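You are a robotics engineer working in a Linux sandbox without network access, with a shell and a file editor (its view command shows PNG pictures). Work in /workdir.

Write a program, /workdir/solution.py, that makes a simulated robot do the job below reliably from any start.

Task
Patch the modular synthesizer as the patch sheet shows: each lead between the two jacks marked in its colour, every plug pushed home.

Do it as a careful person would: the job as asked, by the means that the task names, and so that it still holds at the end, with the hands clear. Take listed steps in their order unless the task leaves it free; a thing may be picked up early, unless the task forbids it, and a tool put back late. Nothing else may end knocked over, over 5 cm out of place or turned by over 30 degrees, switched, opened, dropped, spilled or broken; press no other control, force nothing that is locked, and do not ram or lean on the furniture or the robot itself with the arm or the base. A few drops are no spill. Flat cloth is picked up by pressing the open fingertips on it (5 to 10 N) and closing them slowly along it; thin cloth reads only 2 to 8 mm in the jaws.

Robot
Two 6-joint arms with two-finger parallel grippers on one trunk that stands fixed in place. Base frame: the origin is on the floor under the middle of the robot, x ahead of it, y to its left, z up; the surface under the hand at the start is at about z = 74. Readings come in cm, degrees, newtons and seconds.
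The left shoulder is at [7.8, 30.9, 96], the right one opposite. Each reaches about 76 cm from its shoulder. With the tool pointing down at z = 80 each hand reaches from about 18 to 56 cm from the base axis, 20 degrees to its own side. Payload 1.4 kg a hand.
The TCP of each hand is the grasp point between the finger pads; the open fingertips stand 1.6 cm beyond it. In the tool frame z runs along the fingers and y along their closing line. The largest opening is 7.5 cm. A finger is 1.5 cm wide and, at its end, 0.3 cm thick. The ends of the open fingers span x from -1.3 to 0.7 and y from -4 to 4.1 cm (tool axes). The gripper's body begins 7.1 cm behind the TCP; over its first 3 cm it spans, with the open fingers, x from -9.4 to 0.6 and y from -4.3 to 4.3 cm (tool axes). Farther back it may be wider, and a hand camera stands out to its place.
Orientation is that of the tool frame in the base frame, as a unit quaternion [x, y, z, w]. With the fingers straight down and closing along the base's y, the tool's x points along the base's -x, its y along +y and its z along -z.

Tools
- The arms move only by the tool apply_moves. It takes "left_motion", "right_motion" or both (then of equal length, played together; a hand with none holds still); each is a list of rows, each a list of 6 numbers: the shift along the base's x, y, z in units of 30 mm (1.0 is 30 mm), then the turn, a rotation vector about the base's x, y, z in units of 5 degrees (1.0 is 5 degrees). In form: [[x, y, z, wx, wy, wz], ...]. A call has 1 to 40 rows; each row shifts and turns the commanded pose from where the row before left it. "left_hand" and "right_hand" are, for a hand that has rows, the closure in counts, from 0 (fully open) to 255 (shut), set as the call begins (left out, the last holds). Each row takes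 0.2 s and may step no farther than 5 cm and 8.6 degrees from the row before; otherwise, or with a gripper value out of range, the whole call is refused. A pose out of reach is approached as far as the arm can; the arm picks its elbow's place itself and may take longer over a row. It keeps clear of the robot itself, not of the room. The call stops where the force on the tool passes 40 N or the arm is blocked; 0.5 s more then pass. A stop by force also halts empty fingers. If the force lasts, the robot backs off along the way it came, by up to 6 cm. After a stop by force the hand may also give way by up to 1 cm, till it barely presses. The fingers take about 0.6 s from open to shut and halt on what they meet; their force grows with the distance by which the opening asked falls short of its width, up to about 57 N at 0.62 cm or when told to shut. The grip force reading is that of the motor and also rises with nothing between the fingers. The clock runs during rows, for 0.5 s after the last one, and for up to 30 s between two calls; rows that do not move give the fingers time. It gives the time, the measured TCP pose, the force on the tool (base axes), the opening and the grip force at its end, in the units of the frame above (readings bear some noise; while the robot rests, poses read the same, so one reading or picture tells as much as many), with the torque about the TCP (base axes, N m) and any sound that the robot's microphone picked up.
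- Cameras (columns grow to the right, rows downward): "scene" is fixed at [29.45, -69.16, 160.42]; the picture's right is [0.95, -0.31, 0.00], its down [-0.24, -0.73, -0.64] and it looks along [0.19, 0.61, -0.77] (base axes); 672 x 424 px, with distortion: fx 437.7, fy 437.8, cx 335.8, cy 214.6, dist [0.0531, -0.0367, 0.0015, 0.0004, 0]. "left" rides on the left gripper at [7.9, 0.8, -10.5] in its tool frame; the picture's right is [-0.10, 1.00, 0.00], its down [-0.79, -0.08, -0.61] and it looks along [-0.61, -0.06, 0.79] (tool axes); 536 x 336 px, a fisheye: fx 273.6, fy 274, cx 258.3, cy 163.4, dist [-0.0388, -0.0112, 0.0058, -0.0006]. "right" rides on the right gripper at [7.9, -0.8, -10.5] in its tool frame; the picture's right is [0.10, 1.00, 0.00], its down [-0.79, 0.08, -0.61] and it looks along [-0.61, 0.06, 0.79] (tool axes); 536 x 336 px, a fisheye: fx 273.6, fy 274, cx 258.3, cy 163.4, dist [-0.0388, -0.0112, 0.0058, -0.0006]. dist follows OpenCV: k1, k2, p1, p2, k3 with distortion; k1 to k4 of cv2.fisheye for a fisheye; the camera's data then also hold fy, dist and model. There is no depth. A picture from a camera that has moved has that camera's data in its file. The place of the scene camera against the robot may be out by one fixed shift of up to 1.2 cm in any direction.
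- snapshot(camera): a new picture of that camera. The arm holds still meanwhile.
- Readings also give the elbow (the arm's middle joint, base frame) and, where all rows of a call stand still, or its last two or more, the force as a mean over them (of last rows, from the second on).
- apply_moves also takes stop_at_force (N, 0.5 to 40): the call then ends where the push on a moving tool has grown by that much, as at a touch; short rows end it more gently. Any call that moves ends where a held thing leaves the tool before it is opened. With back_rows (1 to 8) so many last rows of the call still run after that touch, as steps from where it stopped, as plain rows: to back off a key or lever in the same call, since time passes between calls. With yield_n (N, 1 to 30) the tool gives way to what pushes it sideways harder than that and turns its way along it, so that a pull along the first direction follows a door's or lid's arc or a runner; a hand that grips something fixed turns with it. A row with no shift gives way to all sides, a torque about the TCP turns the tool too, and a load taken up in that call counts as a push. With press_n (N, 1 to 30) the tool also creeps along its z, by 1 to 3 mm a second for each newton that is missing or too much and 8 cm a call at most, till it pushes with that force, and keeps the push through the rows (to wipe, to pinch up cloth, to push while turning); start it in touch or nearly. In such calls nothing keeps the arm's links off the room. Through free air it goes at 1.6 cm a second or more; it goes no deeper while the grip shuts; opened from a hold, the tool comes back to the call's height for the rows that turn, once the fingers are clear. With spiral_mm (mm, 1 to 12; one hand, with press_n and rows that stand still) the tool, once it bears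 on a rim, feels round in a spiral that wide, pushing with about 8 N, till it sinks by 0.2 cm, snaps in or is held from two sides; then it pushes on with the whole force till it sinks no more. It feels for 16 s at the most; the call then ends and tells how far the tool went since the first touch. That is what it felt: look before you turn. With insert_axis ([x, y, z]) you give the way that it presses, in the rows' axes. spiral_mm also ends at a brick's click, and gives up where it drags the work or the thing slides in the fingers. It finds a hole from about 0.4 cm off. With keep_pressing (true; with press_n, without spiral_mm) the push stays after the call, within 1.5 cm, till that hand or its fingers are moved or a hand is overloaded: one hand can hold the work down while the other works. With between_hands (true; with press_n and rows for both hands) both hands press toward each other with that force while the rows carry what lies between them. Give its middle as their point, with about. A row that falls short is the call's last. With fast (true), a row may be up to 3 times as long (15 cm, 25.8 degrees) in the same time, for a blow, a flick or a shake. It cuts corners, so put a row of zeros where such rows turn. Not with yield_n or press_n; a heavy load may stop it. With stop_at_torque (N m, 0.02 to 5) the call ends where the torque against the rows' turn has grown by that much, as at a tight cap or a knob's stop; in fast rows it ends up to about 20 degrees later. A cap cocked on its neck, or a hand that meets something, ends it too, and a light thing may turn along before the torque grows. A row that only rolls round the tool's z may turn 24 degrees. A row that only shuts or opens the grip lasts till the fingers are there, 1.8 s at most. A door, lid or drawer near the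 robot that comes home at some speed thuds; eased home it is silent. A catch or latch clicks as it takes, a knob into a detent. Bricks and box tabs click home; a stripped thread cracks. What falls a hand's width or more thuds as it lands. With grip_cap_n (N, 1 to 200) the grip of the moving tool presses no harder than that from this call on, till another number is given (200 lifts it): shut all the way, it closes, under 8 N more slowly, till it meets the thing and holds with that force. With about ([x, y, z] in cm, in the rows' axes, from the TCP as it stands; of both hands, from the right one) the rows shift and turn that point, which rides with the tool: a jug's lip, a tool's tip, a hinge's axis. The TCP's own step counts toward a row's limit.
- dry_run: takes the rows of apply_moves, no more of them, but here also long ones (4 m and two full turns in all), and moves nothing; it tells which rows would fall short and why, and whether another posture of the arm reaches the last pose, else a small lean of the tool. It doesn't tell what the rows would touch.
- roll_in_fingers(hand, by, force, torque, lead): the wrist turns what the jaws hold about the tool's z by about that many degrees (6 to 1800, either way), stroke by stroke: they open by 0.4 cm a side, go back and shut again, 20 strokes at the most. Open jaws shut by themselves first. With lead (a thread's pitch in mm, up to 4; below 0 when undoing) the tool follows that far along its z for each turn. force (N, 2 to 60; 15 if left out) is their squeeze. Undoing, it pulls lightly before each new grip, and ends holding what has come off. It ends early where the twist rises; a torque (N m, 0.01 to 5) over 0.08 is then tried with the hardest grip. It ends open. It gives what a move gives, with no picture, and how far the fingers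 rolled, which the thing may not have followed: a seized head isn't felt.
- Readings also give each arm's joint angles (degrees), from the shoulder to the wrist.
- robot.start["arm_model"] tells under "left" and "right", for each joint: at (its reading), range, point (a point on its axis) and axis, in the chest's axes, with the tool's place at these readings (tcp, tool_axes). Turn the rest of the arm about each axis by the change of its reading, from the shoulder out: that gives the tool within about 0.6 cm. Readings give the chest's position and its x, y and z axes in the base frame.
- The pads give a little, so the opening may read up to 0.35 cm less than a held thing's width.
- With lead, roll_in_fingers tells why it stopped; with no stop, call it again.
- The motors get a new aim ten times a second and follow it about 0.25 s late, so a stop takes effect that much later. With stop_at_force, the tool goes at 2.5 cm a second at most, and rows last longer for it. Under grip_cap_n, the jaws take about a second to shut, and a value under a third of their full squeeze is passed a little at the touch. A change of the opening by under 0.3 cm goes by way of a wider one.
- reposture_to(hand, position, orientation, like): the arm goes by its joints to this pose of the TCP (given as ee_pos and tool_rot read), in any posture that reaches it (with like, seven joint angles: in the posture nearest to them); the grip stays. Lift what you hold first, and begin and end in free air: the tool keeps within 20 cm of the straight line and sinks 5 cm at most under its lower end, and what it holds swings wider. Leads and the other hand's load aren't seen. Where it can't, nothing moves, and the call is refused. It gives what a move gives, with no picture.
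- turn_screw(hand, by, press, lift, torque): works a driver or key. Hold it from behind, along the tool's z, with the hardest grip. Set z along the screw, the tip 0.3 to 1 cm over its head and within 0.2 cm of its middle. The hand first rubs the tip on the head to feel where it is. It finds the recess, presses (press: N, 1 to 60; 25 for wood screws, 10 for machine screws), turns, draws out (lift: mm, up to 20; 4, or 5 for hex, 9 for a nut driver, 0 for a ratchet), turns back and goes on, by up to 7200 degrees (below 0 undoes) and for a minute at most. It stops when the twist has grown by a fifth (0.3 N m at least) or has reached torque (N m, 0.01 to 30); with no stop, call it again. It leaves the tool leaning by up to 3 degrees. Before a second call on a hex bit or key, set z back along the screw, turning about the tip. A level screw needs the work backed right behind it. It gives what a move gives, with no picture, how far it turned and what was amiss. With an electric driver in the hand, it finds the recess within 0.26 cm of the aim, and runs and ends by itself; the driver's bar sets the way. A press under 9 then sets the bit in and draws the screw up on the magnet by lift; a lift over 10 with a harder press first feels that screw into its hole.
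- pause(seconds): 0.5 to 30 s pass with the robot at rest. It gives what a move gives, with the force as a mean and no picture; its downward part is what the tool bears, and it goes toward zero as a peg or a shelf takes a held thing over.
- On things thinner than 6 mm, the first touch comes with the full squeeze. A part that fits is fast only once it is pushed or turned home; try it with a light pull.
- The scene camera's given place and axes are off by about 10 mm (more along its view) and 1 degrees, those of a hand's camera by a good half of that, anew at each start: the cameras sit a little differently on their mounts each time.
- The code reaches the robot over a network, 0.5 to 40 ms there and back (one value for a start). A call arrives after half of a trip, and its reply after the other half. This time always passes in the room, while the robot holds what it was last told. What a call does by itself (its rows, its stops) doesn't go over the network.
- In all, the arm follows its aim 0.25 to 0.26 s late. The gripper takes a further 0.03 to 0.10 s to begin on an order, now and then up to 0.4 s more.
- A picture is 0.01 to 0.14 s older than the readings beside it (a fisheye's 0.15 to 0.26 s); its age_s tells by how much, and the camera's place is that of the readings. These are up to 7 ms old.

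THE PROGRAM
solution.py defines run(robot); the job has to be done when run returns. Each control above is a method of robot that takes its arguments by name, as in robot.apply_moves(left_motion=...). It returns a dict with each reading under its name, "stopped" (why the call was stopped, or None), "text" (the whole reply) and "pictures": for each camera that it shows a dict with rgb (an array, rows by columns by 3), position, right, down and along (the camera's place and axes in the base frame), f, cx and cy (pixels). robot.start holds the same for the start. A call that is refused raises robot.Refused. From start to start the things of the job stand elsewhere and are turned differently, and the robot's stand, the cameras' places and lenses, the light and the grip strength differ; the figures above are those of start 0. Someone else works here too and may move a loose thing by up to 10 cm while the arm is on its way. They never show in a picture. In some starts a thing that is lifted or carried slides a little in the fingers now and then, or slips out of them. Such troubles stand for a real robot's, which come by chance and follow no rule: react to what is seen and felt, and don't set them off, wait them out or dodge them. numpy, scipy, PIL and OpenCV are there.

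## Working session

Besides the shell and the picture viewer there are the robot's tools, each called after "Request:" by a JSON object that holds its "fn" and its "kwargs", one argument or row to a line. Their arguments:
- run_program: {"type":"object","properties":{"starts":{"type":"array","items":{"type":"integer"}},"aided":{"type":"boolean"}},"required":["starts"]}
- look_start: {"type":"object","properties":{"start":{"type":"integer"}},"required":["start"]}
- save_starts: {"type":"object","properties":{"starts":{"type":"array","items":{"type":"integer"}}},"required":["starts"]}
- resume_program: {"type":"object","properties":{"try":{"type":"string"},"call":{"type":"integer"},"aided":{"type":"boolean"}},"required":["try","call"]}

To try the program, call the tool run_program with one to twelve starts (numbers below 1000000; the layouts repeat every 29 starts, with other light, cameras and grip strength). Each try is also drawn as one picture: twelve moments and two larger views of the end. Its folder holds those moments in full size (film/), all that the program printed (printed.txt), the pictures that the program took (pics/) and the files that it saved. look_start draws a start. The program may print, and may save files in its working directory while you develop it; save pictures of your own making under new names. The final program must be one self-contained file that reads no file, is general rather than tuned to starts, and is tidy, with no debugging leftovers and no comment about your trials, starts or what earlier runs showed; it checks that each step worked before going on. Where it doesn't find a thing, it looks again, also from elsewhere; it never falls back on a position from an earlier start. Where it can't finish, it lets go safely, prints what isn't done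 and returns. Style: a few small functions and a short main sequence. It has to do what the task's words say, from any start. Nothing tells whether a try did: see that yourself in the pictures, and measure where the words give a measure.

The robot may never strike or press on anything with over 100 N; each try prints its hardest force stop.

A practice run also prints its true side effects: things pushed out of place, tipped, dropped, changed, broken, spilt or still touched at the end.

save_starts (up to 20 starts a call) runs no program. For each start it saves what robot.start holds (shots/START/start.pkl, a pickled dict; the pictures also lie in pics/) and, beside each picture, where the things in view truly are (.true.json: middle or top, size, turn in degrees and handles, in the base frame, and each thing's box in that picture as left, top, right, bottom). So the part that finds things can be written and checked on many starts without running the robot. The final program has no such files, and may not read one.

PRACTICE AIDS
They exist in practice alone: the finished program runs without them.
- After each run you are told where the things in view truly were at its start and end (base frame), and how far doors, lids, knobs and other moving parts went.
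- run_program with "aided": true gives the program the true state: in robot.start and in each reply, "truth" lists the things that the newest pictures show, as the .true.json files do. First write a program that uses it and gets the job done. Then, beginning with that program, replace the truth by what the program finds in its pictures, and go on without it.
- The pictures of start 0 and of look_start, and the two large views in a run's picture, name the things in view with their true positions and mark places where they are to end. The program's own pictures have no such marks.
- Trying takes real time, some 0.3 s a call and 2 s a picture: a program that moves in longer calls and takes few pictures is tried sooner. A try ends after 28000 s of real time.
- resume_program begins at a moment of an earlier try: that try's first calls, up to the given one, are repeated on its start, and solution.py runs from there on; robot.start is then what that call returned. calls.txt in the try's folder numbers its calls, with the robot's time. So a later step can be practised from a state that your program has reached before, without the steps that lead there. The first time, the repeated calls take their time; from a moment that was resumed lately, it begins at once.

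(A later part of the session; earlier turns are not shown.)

Request:
{"fn": "run_program", "kwargs": {
  "starts": [400,401,402,403,404,405,406,407,408,409,410,411]
}}

```text
start 400: the program ran to its end; ended at 856 s after 445 calls; force stops 0; side effects: none; picture: runs/043_start400/film.png
truly, at the start (base frame, cm): red patch lead middle [32.1, 59.1, 75.2]; red plug middle [46.7, 61.1, 75.6], turned -90.0 degrees; red plug middle [46.7, 56.9, 75.6], turned -90.0 degrees; blue patch lead middle [31.5, -0.6, 75.2]; blue plug middle [46.1, 1.5, 75.6], turned -90.0 degrees; blue plug middle [46.1, -2.7, 75.6], turned -90.0 degrees; yellow patch lead middle [32.0, 50.7, 75.2]; yellow plug middle [46.7, 52.7, 75.6], turned -90.0 degrees; yellow plug middle [46.6, 48.5, 75.6], turned -90.0 degrees; green patch lead middle [32.2, 67.5, 75.2]; green plug middle [46.8, 69.5, 75.6], turned -90.0 degrees; green plug middle [46.7, 65.3, 75.6], turned -90.0 degrees; purple patch lead middle [31.5, -17.4, 75.2]; purple plug middle [46.1, -15.3, 75.6], turned -90.0 degrees; purple plug middle [46.1, -19.5, 75.6], turned -90.0 degrees; orange patch lead middle [31.5, -9.0, 75.2]
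truly, at the end (base frame, cm): red patch lead middle [30.9, 39.4, 88.3]; red plug middle [42.3, 35.5, 83.4], turned -39.0 degrees; red plug middle [42.8, 41.2, 83.4], turned -88.0 degrees; blue patch lead middle [31.9, 29.0, 88.2]; blue plug middle [40.9, 18.2, 83.4], turned -102.0 degrees; blue plug middle [42.5, 38.4, 83.4], turned -149.0 degrees; yellow patch lead middle [26.7, 29.1, 86.8]; yellow plug middle [37.6, 24.2, 80.7], turned 67.0 degrees; yellow plug middle [38.3, 32.9, 80.7], turned -87.0 degrees; green patch lead middle [29.8, 27.6, 88.8]; green plug middle [41.4, 23.9, 83.4], turned -72.0 degrees; green plug middle [41.6, 26.8, 83.4], turned -95.0 degrees; purple patch lead middle [26.1, 18.0, 87.8]; purple plug middle [36.7, 12.7, 80.7], turned -104.0 degrees; purple plug middle [37.4, 21.3, 80.7], turned 61.0 degrees; orange patch lead middle [28.8, 13.7, 88.2]
Every lead is patched and home.

start 401: the program ran to its end; ended at 854 s after 452 calls; force stops 0; side effects: none; picture: runs/043_start401/film.png
truly, at the start (base frame, cm): red patch lead middle [31.5, 49.0, 75.2]; red plug middle [46.1, 51.1, 75.6], turned -90.0 degrees; red plug middle [46.1, 46.9, 75.6], turned -90.0 degrees; blue patch lead middle [31.0, -11.4, 75.2]; blue plug middle [45.5, -8.6, 75.6], turned -88.0 degrees; blue plug middle [45.7, -12.8, 75.6], turned -88.0 degrees; yellow patch lead middle [31.5, 40.6, 75.2]; yellow plug middle [46.1, 42.7, 75.6], turned -90.0 degrees; yellow plug middle [46.1, 38.5, 75.6], turned -90.0 degrees; green patch lead middle [31.5, 57.4, 75.2]; green plug middle [46.1, 59.5, 75.6], turned -90.0 degrees; green plug middle [46.1, 55.3, 75.6], turned -90.0 degrees; purple patch lead middle [31.8, -28.2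, 75.2]; purple plug middle [46.3, -25.4, 75.6], turned -88.0 degrees; purple plug middle [46.4, -29.6, 75.6], turned -88.0 degrees; orange patch lead middle [31.4, -19.8, 75.2]
truly, at the end (base frame, cm): red patch lead middle [28.6, 28.7, 88.4]; red plug middle [40.3, 26.0, 83.4], turned -34.0 degrees; red plug middle [40.4, 31.7, 83.4], turned -90.0 degrees; blue patch lead middle [30.4, 18.7, 88.8]; blue plug middle [40.2, 8.6, 83.4], turned -99.0 degrees; blue plug middle [40.4, 28.8, 83.4], turned -141.0 degrees; yellow patch lead middle [25.4, 18.3, 87.4]; yellow plug middle [36.5, 14.4, 80.7], turned 121.0 degrees; yellow plug middle [36.5, 23.1, 80.7], turned -83.0 degrees; green patch lead middle [28.4, 16.7, 89.6]; green plug middle [40.2, 14.4, 83.4], turned -88.0 degrees; green plug middle [40.3, 17.3, 83.4], turned -95.0 degrees; purple patch lead middle [25.5, 7.3, 88.3]; purple plug middle [36.4, 2.8, 80.7], turned -99.0 degrees; purple plug middle [36.4, 11.5, 80.7], turned 52.0 degrees; orange patch lead middle [28.3, 3.0, 87.9]
Every lead is patched and home.

start 402: the program ran to its end; ended at 831 s after 451 calls; force stops 0; side effects: none; picture: runs/043_start402/film.png
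truly, at the start (base frame, cm): red patch lead middle [36.5, 44.0, 75.2]; red plug middle [51.1, 46.1, 75.6], turned -90.0 degrees; red plug middle [51.1, 41.9, 75.6], turned -90.0 degrees; blue patch lead middle [36.5, -15.6, 75.2]; blue plug middle [51.1, -13.5, 75.6], turned -90.0 degrees; blue plug middle [51.1, -17.7, 75.6], turned -90.0 degrees; yellow patch lead middle [36.5, 35.6, 75.2]; yellow plug middle [51.1, 37.7, 75.6], turned -90.0 degrees; yellow plug middle [51.1, 33.5, 75.6], turned -90.0 degrees; green patch lead middle [36.5, 52.4, 75.2]; green plug middle [51.1, 54.5, 75.6], turned -90.0 degrees; green plug middle [51.1, 50.3, 75.6], turned -90.0 degrees; purple patch lead middle [36.5, -32.4, 75.2]; purple plug middle [51.1, -30.3, 75.6], turned -90.0 degrees; purple plug middle [51.1, -34.5, 75.6], turned -90.0 degrees; orange patch lead middle [36.5, -24.0, 75.2]
truly, at the end (base frame, cm): red patch lead middle [39.0, 20.4, 87.6]; red plug middle [50.9, 19.7, 83.4], turned -5.0 degrees; red plug middle [50.1, 25.5, 83.4], turned -74.0 degrees; blue patch lead middle [42.6, 11.3, 87.5]; blue plug middle [53.2, 2.5, 83.4], turned -133.0 degrees; blue plug middle [50.5, 22.6, 83.4], turned -49.0 degrees; yellow patch lead middle [36.7, 10.4, 84.6]; yellow plug middle [48.7, 7.7, 80.7], turned -37.0 degrees; yellow plug middle [47.5, 16.3, 80.7], turned -84.0 degrees; green patch lead middle [40.4, 8.3, 87.4]; green plug middle [52.4, 8.2, 83.4], turned -52.0 degrees; green plug middle [52.0, 11.1, 83.4], turned -53.0 degrees; purple patch lead middle [38.2, -0.5, 85.4]; purple plug middle [50.2, -3.8, 80.7], turned -120.0 degrees; purple plug middle [49.1, 4.8, 80.7], turned -152.0 degrees; orange patch lead middle [42.4, -4.6, 87.7]
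the blue plug has slipped out
Every lead is patched and home.

start 403: the program ran to its end; ended at 837 s after 449 calls; force stops 0; side effects: none; picture: runs/043_start403/film.png
truly, at the start (base frame, cm): red patch lead middle [36.5, 44.0, 75.2]; red plug middle [51.1, 46.1, 75.6], turned -90.0 degrees; red plug middle [51.1, 41.9, 75.6], turned -90.0 degrees; blue patch lead middle [36.0, -17.1, 75.2]; blue plug middle [50.5, -14.4, 75.6], turned -87.0 degrees; blue plug middle [50.7, -18.6, 75.6], turned -87.0 degrees; yellow patch lead middle [36.5, 35.6, 75.2]; yellow plug middle [51.1, 37.7, 75.6], turned -90.0 degrees; yellow plug middle [51.1, 33.5, 75.6], turned -90.0 degrees; green patch lead middle [36.5, 52.4, 75.2]; green plug middle [51.1, 54.5, 75.6], turned -90.0 degrees; green plug middle [51.1, 50.3, 75.6], turned -90.0 degrees; purple patch lead middle [36.8, -33.9, 75.2]; purple plug middle [51.3, -31.2, 75.6], turned -87.0 degrees; purple plug middle [51.4, -35.4, 75.6], turned -87.0 degrees; orange patch lead middle [36.4, -25.5, 75.2]
truly, at the end (base frame, cm): red patch lead middle [38.6, 23.8, 88.8]; red plug middle [50.1, 20.0, 83.4], turned -76.0 degrees; red plug middle [50.3, 25.8, 83.4], turned -86.0 degrees; blue patch lead middle [40.1, 13.1, 87.8]; blue plug middle [49.4, 2.6, 83.4], turned -127.0 degrees; blue plug middle [50.2, 22.9, 83.4], turned -102.0 degrees; yellow patch lead middle [34.6, 13.6, 85.7]; yellow plug middle [45.8, 8.6, 80.7], turned -93.0 degrees; yellow plug middle [46.2, 17.3, 80.7], turned -92.0 degrees; green patch lead middle [37.8, 9.6, 87.5]; green plug middle [49.6, 8.4, 83.4], turned -11.0 degrees; green plug middle [49.7, 11.3, 83.4], turned -67.0 degrees; purple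 patch lead middle [34.0, 2.1, 85.5]; purple plug middle [45.4, -3.0, 80.7], turned -115.0 degrees; purple plug middle [45.7, 5.7, 80.7], turned -161.0 degrees; orange patch lead middle [37.5, -1.9, 87.2]
the green plug and its jack are not in sight
Every lead is patched and home.

start 404: the program ran to its end; ended at 861 s after 459 calls; force stops 0; side effects: none; picture: runs/043_start404/film.png
truly, at the start (base frame, cm): red patch lead middle [31.5, 59.0, 75.2]; red plug middle [46.1, 61.1, 75.6], turned -90.0 degrees; red plug middle [46.1, 56.9, 75.6], turned -90.0 degrees; blue patch lead middle [30.9, -1.8, 75.2]; blue plug middle [45.5, 0.2, 75.6], turned -90.0 degrees; blue plug middle [45.5, -4.0, 75.6], turned -90.0 degrees; yellow patch lead middle [31.5, 50.6, 75.2]; yellow plug middle [46.1, 52.7, 75.6], turned -90.0 degrees; yellow plug middle [46.1, 48.5, 75.6], turned -90.0 degrees; green patch lead middle [31.5, 67.4, 75.2]; green plug middle [46.1, 69.5, 75.6], turned -90.0 degrees; green plug middle [46.1, 65.3, 75.6], turned -90.0 degrees; purple patch lead middle [30.8, -18.6, 75.2]; purple plug middle [45.4, -16.6, 75.6], turned -90.0 degrees; purple plug middle [45.4, -20.8, 75.6], turned -90.0 degrees; orange patch lead middle [30.8, -10.2, 75.2]
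truly, at the end (base frame, cm): red patch lead middle [37.5, 38.9, 88.8]; red plug middle [49.0, 35.3, 83.4], turned -58.0 degrees; red plug middle [49.4, 41.1, 83.4], turned -90.0 degrees; blue patch lead middle [38.7, 28.8, 88.4]; blue plug middle [47.8, 18.0, 83.4], turned -93.0 degrees; blue plug middle [49.2, 38.2, 83.4], turned -130.0 degrees; yellow patch lead middle [33.2, 29.0, 86.4]; yellow plug middle [44.4, 24.0, 80.7], turned -62.0 degrees; yellow plug middle [45.0, 32.7, 80.7], turned -96.0 degrees; green patch lead middle [36.8, 28.2, 88.7]; green plug middle [48.2, 23.8, 83.4], turned -69.0 degrees; green plug middle [48.4, 26.7, 83.4], turned -86.0 degrees; purple patch lead middle [32.5, 17.7, 84.8]; purple plug middle [43.6, 12.5, 80.7], turned -124.0 degrees; purple plug middle [44.2, 21.1, 80.7], turned -132.0 degrees; orange patch lead middle [35.6, 13.1, 88.1]
Every lead is patched and home.

start 405: the program ran to its end; ended at 861 s after 444 calls; force stops 0; side effects: none; picture: runs/043_start405/film.png
truly, at the start (base frame, cm): red patch lead middle [32.0, 60.2, 75.2]; red plug middle [46.8, 61.1, 75.6], turned -95.0 degrees; red plug middle [46.4, 56.9, 75.6], turned -95.0 degrees; blue patch lead middle [33.4, -0.3, 75.2]; blue plug middle [48.1, 0.8, 75.6], turned -94.0 degrees; blue plug middle [47.8, -3.4, 75.6], turned -94.0 degrees; yellow patch lead middle [31.4, 51.8, 75.2]; yellow plug middle [46.1, 52.7, 75.6], turned -95.0 degrees; yellow plug middle [45.8, 48.5, 75.6], turned -95.0 degrees; green patch lead middle [32.7, 68.5, 75.2]; green plug middle [47.4, 69.5, 75.6], turned -95.0 degrees; green plug middle [47.1, 65.3, 75.6], turned -95.0 degrees; purple patch lead middle [32.3, -17.1,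 75.2]; purple plug middle [47.0, -16.0, 75.6], turned -94.0 degrees; purple plug middle [46.7, -20.2, 75.6], turned -94.0 degrees; orange patch lead middle [32.8, -8.7, 75.2]
truly, at the end (base frame, cm): red patch lead middle [30.8, 38.9, 88.4]; red plug middle [42.4, 35.4, 83.4], turned -37.0 degrees; red plug middle [42.6, 41.2, 83.4], turned -83.0 degrees; blue patch lead middle [32.4, 28.4, 88.2]; blue plug middle [41.9, 18.1, 83.4], turned -100.0 degrees; blue plug middle [42.5, 38.3, 83.4], turned -143.0 degrees; yellow patch lead middle [27.1, 28.3, 86.7]; yellow plug middle [38.3, 24.0, 80.7], turned 62.0 degrees; yellow plug middle [38.6, 32.6, 80.7], turned -85.0 degrees; green patch lead middle [30.2, 26.4, 88.8]; green plug middle [42.1, 23.8, 83.4], turned -53.0 degrees; green plug middle [42.2, 26.7, 83.4], turned -91.0 degrees; purple patch lead middle [27.3, 17.3, 88.3]; purple plug middle [38.0, 12.4, 80.7], turned -89.0 degrees; purple plug middle [38.2, 21.0, 80.7], turned 74.0 degrees; orange patch lead middle [30.0, 12.7, 88.1]
Every lead is patched and home.

start 406: the program ran to its end; ended at 768 s after 412 calls; force stops 0; side effects: none; picture: runs/043_start406/film.png
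truly, at the start (base frame, cm): red patch lead middle [36.5, 34.0, 75.2]; red plug middle [51.1, 36.1, 75.6], turned -90.0 degrees; red plug middle [51.1, 31.9, 75.6], turned -90.0 degrees; blue patch lead middle [34.8, -25.9, 75.2]; blue plug middle [49.3, -23.3, 75.6], turned -88.0 degrees; blue plug middle [49.5, -27.5, 75.6], turned -88.0 degrees; yellow patch lead middle [36.5, 25.6, 75.2]; yellow plug middle [51.1, 27.7, 75.6], turned -90.0 degrees; green patch lead middle [36.5, 42.4, 75.2]; green plug middle [51.1, 44.5, 75.6], turned -90.0 degrees; green plug middle [51.1, 40.3, 75.6], turned -90.0 degrees; purple patch lead middle [35.5, -42.7, 75.2]; purple plug middle [50.0, -40.0, 75.6], turned -88.0 degrees; purple plug middle [50.1, -44.2, 75.6], turned -88.0 degrees; orange patch lead middle [35.1, -34.3, 75.2]; orange plug middle [49.6, -31.7, 75.6], turned -88.0 degrees
truly, at the end (base frame, cm): red patch lead middle [33.5, 14.2, 88.0]; red plug middle [45.0, 10.7, 83.4], turned -38.0 degrees; red plug middle [45.4, 16.4, 83.4], turned -91.0 degrees; blue patch lead middle [34.6, 4.0, 88.1]; blue plug middle [43.8, -6.7, 83.4], turned -89.0 degrees; blue plug middle [45.2, 13.5, 83.4], turned -175.0 degrees; yellow patch lead middle [29.2, 4.3, 86.0]; yellow plug middle [40.4, -0.6, 80.7], turned -60.0 degrees; yellow plug middle [41.0, 8.0, 80.7], turned -91.0 degrees; green patch lead middle [32.8, 3.4, 88.4]; green plug middle [44.2, -0.9, 83.4], turned -47.0 degrees; green plug middle [44.4, 2.0, 83.4], turned -82.0 degrees; purple patch lead middle [28.4, -7.1, 85.8]; purple plug middle [39.7, -12.2, 80.7], turned -97.0 degrees; purple plug middle [40.2, -3.6, 80.7], turned -155.0 degrees; orange patch lead middle [31.7, -11.4, 88.1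]
Every lead is patched and home.

start 407: the program ran to its end; ended at 740 s after 404 calls; force stops 0; side effects: none; picture: runs/043_start407/film.png
truly, at the start (base frame, cm): red patch lead middle [36.9, 54.9, 75.2]; red plug middle [51.6, 56.1, 75.6], turned -93.0 degrees; red plug middle [51.3, 51.9, 75.6], turned -93.0 degrees; blue patch lead middle [38.4, -5.4, 75.2]; blue plug middle [53.0, -3.6, 75.6], turned -91.0 degrees; blue plug middle [52.9, -7.8, 75.6], turned -91.0 degrees; yellow patch lead middle [36.4, 46.5, 75.2]; yellow plug middle [51.1, 47.7, 75.6], turned -93.0 degrees; yellow plug middle [50.8, 43.6, 75.6], turned -93.0 degrees; green patch lead middle [37.3, 63.3, 75.2]; green plug middle [52.0, 64.5, 75.6], turned -93.0 degrees; green plug middle [51.8, 60.3, 75.6], turned -93.0 degrees; purple patch lead middle [38.0, -22.2, 75.2]; purple plug middle [52.7, -20.4, 75.6], turned -91.0 degrees; purple plug middle [52.6, -24.6, 75.6], turned -91.0 degrees; orange patch lead middle [38.2, -13.8, 75.2]
truly, at the end (base frame, cm): red patch lead middle [33.0, 33.5, 88.5]; red plug middle [44.7, 30.7, 83.4], turned -37.0 degrees; red plug middle [44.9, 36.5, 83.4], turned -92.0 degrees; blue patch lead middle [34.6, 23.7, 88.2]; blue plug middle [44.1, 13.3, 83.4], turned -96.0 degrees; blue plug middle [44.8, 33.6, 83.4], turned -141.0 degrees; yellow patch lead middle [29.2, 24.3, 85.9]; yellow plug middle [40.5, 19.2, 80.7], turned -103.0 degrees; yellow plug middle [40.8, 27.9, 80.7], turned -100.0 degrees; green patch lead middle [32.6, 22.4, 88.5]; green plug middle [44.3, 19.1, 83.4], turned -86.0 degrees; green plug middle [44.4, 22.0, 83.4], turned -90.0 degrees; purple patch lead middle [28.8,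 12.4, 85.6]; purple plug middle [40.2, 7.6, 80.7], turned -101.0 degrees; purple plug middle [40.4, 16.3, 80.7], turned -133.0 degrees; orange patch lead middle [32.3, 8.1, 87.0]
Every lead is patched and home.

start 408: the program ran to its end; ended at 1027 s after 512 calls; force stops 0; side effects: none; picture: runs/043_start408/film.png
truly, at the start (base frame, cm): red patch lead middle [28.2, 48.4, 75.2]; red plug middle [42.7, 51.1, 75.6], turned -88.0 degrees; red plug middle [42.9, 46.9, 75.6], turned -88.0 degrees; blue patch lead middle [26.8, -12.9, 75.2]; blue plug middle [41.1, -9.3, 75.6], turned -84.0 degrees; blue plug middle [41.5, -13.5, 75.6], turned -84.0 degrees; yellow patch lead middle [28.5, 40.0, 75.2]; yellow plug middle [43.0, 42.7, 75.6], turned -88.0 degrees; yellow plug middle [43.2, 38.5, 75.6], turned -88.0 degrees; green patch lead middle [27.9, 56.8, 75.2]; green plug middle [42.4, 59.5, 75.6], turned -88.0 degrees; green plug middle [42.6, 55.3, 75.6], turned -88.0 degrees; purple patch lead middle [28.4, -29.6, 75.2]; purple plug middle [42.8, -26.1, 75.6], turned -84.0 degrees; purple plug middle [43.2, -30.2, 75.6], turned -84.0 degrees; orange patch lead middle [27.6, -21.3, 75.2]
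truly, at the end (base frame, cm): red patch lead middle [22.9, 26.6, 89.5]; red plug middle [34.2, 24.7, 83.4], turned 79.0 degrees; red plug middle [34.4, 30.4, 83.4], turned -81.0 degrees; blue patch lead middle [24.1, 18.0, 89.5]; blue plug middle [33.3, 7.3, 83.4], turned -101.0 degrees; blue plug middle [34.3, 27.5, 83.4], turned 143.0 degrees; yellow patch lead middle [19.4, 18.7, 88.7]; yellow plug middle [29.8, 13.3, 80.7], turned 167.0 degrees; yellow plug middle [30.3, 21.9, 80.7], turned -88.0 degrees; green patch lead middle [21.9, 14.9, 89.5]; green plug middle [33.6, 13.1, 83.4], turned 39.0 degrees; green plug middle [33.7, 16.0, 83.4], turned -94.0 degrees; purple patch lead middle [19.1, 5.9, 89.4]; purple plug middle [29.3, 1.7, 80.7], turned -98.0 degrees; purple plug middle [29.7, 10.3, 80.7], turned 4.0 degrees; orange patch lead middle [21.5, 2.7, 88.9]
Every lead is patched and home.

start 409: the program ran to its end; ended at 1006 s after 512 calls; force stops 0; side effects: none; picture: runs/043_start409/film.png
truly, at the start (base frame, cm): red patch lead middle [26.5, 59.0, 75.2]; red plug middle [41.1, 61.1, 75.6], turned -90.0 degrees; red plug middle [41.1, 56.9, 75.6], turned -90.0 degrees; blue patch lead middle [27.9, -4.2, 75.2]; blue plug middle [41.9, 0.5, 75.6], turned -80.0 degrees; blue plug middle [42.6, -3.7, 75.6], turned -80.0 degrees; yellow patch lead middle [26.5, 50.6, 75.2]; yellow plug middle [41.1, 52.7, 75.6], turned -90.0 degrees; yellow plug middle [41.1, 48.5, 75.6], turned -90.0 degrees; green patch lead middle [26.5, 67.4, 75.2]; green plug middle [41.1, 69.5, 75.6], turned -90.0 degrees; green plug middle [41.1, 65.3, 75.6], turned -90.0 degrees; purple patch lead middle [30.9, -20.7, 75.2]; purple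 plug middle [44.9, -16.1, 75.6], turned -80.0 degrees; purple plug middle [45.6, -20.2, 75.6], turned -80.0 degrees; orange patch lead middle [29.4, -12.5, 75.2]
truly, at the end (base frame, cm): red patch lead middle [24.7, 36.0, 88.8]; red plug middle [36.4, 35.1, 83.4], turned 76.0 degrees; red plug middle [35.9, 40.8, 83.4], turned -78.0 degrees; blue patch lead middle [27.3, 26.9, 88.5]; blue plug middle [38.0, 17.7, 83.4], turned -92.0 degrees; blue plug middle [36.1, 37.9, 83.4], turned -125.0 degrees; yellow patch lead middle [22.2, 26.4, 87.3]; yellow plug middle [33.7, 23.2, 80.7], turned 98.0 degrees; yellow plug middle [32.9, 31.8, 80.7], turned -88.0 degrees; green patch lead middle [25.6, 25.8, 89.3]; green plug middle [37.5, 23.5, 83.4], turned 13.0 degrees; green plug middle [37.2, 26.4, 83.4], turned -88.0 degrees; purple patch lead middle [23.6, 14.9, 88.2]; purple plug middle [34.8, 11.6, 80.7], turned -95.0 degrees; purple plug middle [34.0, 20.2, 80.7], turned 60.0 degrees; orange patch lead middle [26.9, 11.7, 89.0]
Every lead is patched and home.

start 410: the program ran to its end; ended at 759 s after 420 calls; force stops 0; side effects: none; picture: runs/043_start410/film.png
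truly, at the start (base frame, cm): red patch lead middle [36.5, 44.0, 75.2]; red plug middle [51.1, 46.1, 75.6], turned -90.0 degrees; red plug middle [51.1, 41.9, 75.6], turned -90.0 degrees; blue patch lead middle [40.0, -15.4, 75.2]; blue plug middle [54.6, -13.1, 75.6], turned -89.0 degrees; blue plug middle [54.7, -17.3, 75.6], turned -89.0 degrees; yellow patch lead middle [36.5, 35.6, 75.2]; yellow plug middle [51.1, 37.7, 75.6], turned -90.0 degrees; yellow plug middle [51.1, 33.5, 75.6], turned -90.0 degrees; green patch lead middle [36.5, 52.4, 75.2]; green plug middle [51.1, 54.5, 75.6], turned -90.0 degrees; green plug middle [51.1, 50.3, 75.6], turned -90.0 degrees; purple patch lead middle [40.2, -32.2, 75.2]; purple plug middle [54.8, -29.9, 75.6], turned -89.0 degrees; purple plug middle [54.9, -34.1, 75.6], turned -89.0 degrees; orange patch lead middle [40.1, -23.8, 75.2]
truly, at the end (base frame, cm): red patch lead middle [33.3, 23.7, 88.3]; red plug middle [44.9, 20.8, 83.4], turned -39.0 degrees; red plug middle [45.0, 26.6, 83.4], turned -87.0 degrees; blue patch lead middle [35.1, 13.7, 88.2]; blue plug middle [44.7, 3.4, 83.4], turned -104.0 degrees; blue plug middle [45.0, 23.7, 83.4], turned -130.0 degrees; yellow patch lead middle [29.6, 13.8, 85.9]; yellow plug middle [41.0, 9.3, 80.7], turned -77.0 degrees; yellow plug middle [41.1, 17.9, 80.7], turned -84.0 degrees; green patch lead middle [32.9, 11.6, 88.5]; green plug middle [44.8, 9.2, 83.4], turned -81.0 degrees; green plug middle [44.8, 12.1, 83.4], turned -96.0 degrees; purple patch lead middle [29.4, 2.1, 85.9]; purple plug middle [40.9, -2.3, 80.7], turned -87.0 degrees; purple plug middle [41.0, 6.4, 80.7], turned -146.0 degrees; orange patch lead middle [32.9, -1.8, 87.7]
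Every lead is patched and home.

start 411: the program ran to its end; ended at 772 s after 426 calls; force stops 0; side effects: none; picture: runs/043_start411/film.png
truly, at the start (base frame, cm): red patch lead middle [30.6, 48.9, 75.2]; red plug middle [45.2, 51.0, 75.6], turned -90.0 degrees; red plug middle [45.2, 46.8, 75.6], turned -90.0 degrees; blue patch lead middle [33.3, -11.2, 75.2]; blue plug middle [47.8, -8.6, 75.6], turned -88.0 degrees; blue plug middle [47.9, -12.8, 75.6], turned -88.0 degrees; yellow patch lead middle [30.6, 40.5, 75.2]; yellow plug middle [45.2, 42.6, 75.6], turned -90.0 degrees; yellow plug middle [45.2, 38.4, 75.6], turned -90.0 degrees; green patch lead middle [30.6, 57.3, 75.2]; green plug middle [45.2, 59.4, 75.6], turned -90.0 degrees; green plug middle [45.2, 55.2, 75.6], turned -90.0 degrees; purple patch lead middle [33.8, -28.0, 75.2]; purple plug middle [48.3, -25.4, 75.6], turned -88.0 degrees; purple plug middle [48.5, -29.6, 75.6], turned -88.0 degrees; orange patch lead middle [33.5, -19.6, 75.2]
truly, at the end (base frame, cm): red patch lead middle [34.4, 26.5, 88.2]; red plug middle [46.3, 24.6, 83.4], turned -31.0 degrees; red plug middle [45.9, 30.4, 83.4], turned -86.0 degrees; blue patch lead middle [37.0, 16.6, 88.3]; blue plug middle [47.6, 7.3, 83.4], turned -78.0 degrees; blue plug middle [46.1, 27.5, 83.4], turned -132.0 degrees; yellow patch lead middle [31.6, 16.3, 86.0]; yellow plug middle [43.4, 12.8, 80.7], turned -49.0 degrees; yellow plug middle [42.8, 21.5, 80.7], turned -88.0 degrees; green patch lead middle [35.2, 15.7, 88.5]; green plug middle [47.1, 13.1, 83.4], turned -66.0 degrees; green plug middle [46.9, 16.0, 83.4], turned -71.0 degrees; purple patch lead middle [32.4, 5.1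, 85.8]; purple plug middle [44.2, 1.2, 80.7], turned -108.0 degrees; purple plug middle [43.6, 9.9, 80.7], turned -135.0 degrees; orange patch lead middle [36.3, 1.1, 87.6]
Every lead is patched and home.
```

```bash
cd /workdir && cmp solution.py final_043.py && echo same && wc -l solution.py && ls runs | tail -15 && ls runs/043_start402
```

```text
same
1305 solution.py
042_start379
042_start380
042_start383
043_start400
043_start401
043_start402
043_start403
043_start404
043_start405
043_start406
043_start407
043_start408
043_start409
043_start410
043_start411
calls.txt
film
film.png
pics
printed.txt
solution.py
```

View /workdir/runs/043_start402/film.png

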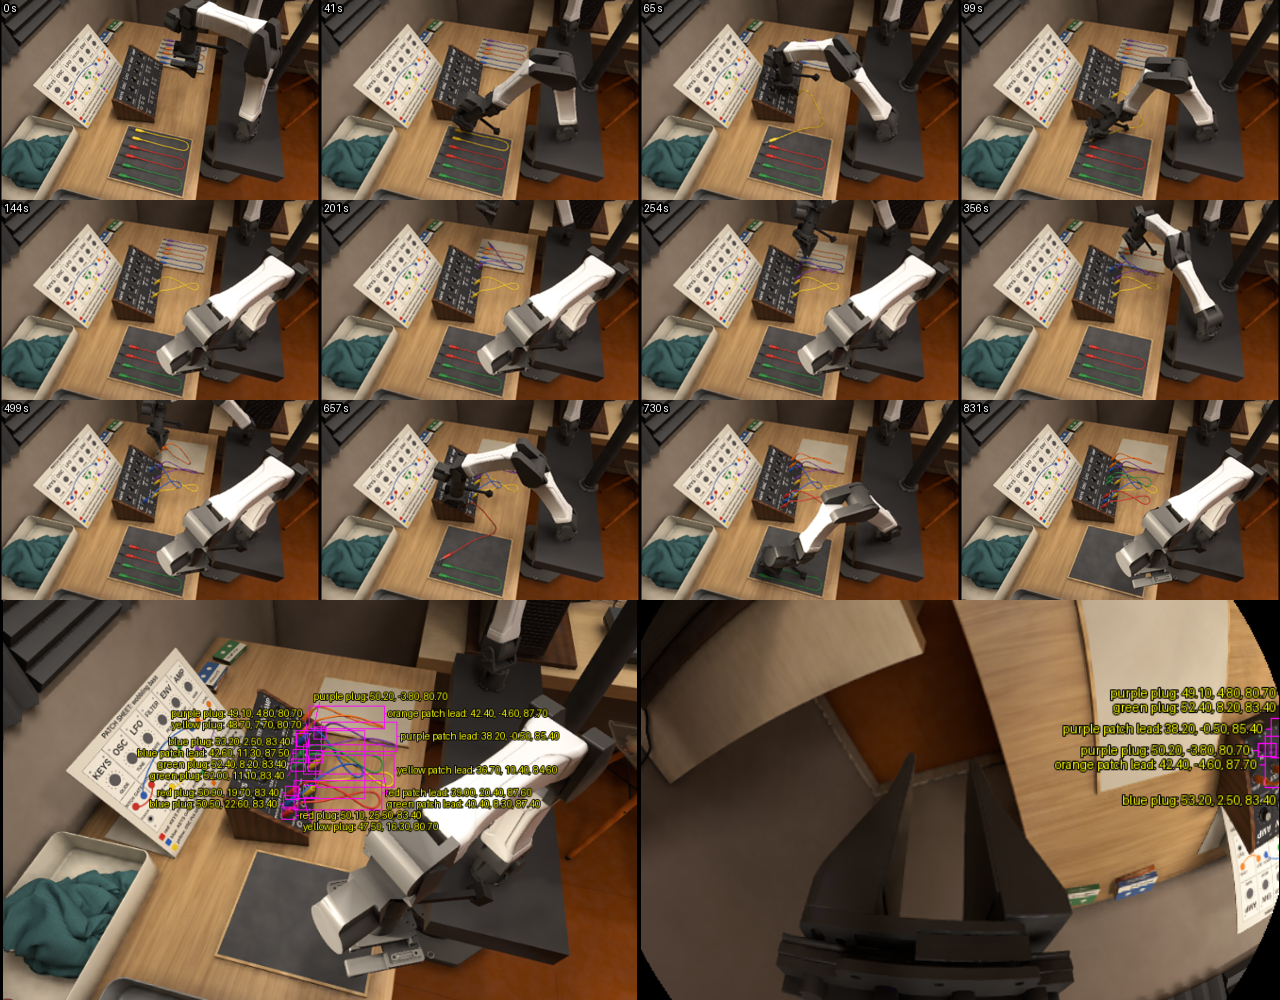

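```bash
cd /workdir && ls runs/043_start402/film && ls runs/043_start402/pics | tail -8 && for i in $(seq 400 411); do echo "== $i"; cat runs/043_start$i/printed.txt | head -20; done
```

```text
00_0s.png
01_41s.png
02_65s.png
03_99s.png
04_144s.png
05_201s.png
06_254s.png
07_356s.png
08_499s.png
09_657s.png
10_730s.png
11_831s.png
482_left.json
482_left.png
485_left.json
485_left.png
501_left.json
501_left.png
503_left.json
503_left.png
== 400
Every lead is patched and home.
== 401
Every lead is patched and home.
== 402
the blue plug has slipped out
Every lead is patched and home.
== 403
the green plug and its jack are not in sight
Every lead is patched and home.
== 404
Every lead is patched and home.
== 405
Every lead is patched and home.
== 406
Every lead is patched and home.
== 407
Every lead is patched and home.
== 408
Every lead is patched and home.
== 409
Every lead is patched and home.
== 410
Every lead is patched and home.
== 411
Every lead is patched and home.
```

```bash
cd /workdir && python3 - <<'E'
from PIL import Image, ImageDraw
import glob
ims=[]
for i in range(400,412):
    f=sorted(glob.glob(f'runs/043_start{i}/film/*.png'))[-1]
    im=Image.open(f).convert('RGB'); print(i,f,im.size)
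    ims.append((i,im))
W,H=ims[0][1].size
sheet=Image.new('RGB',(W*3,H*4))
for k,(i,im) in enumerate(ims):
    ImageDraw.Draw(im).text((5,5),str(i),fill=(255,255,0))
    sheet.paste(im,((k%3)*W,(k//3)*H))
sheet.save('tmp/ends.png'); print(sheet.size)
E
```

```text
400 runs/043_start400/film/11_856s.png (640, 400)
401 runs/043_start401/film/11_854s.png (640, 400)
402 runs/043_start402/film/11_831s.png (640, 400)
403 runs/043_start403/film/11_837s.png (640, 400)
404 runs/043_start404/film/11_861s.png (640, 400)
405 runs/043_start405/film/11_861s.png (640, 400)
406 runs/043_start406/film/11_768s.png (640, 400)
407 runs/043_start407/film/11_740s.png (640, 400)
408 runs/043_start408/film/11_1027s.png (640, 400)
409 runs/043_start409/film/11_1006s.png (640, 400)
410 runs/043_start410/film/11_759s.png (640, 400)
411 runs/043_start411/film/11_772s.png (640, 400)
(1920, 1600)
```

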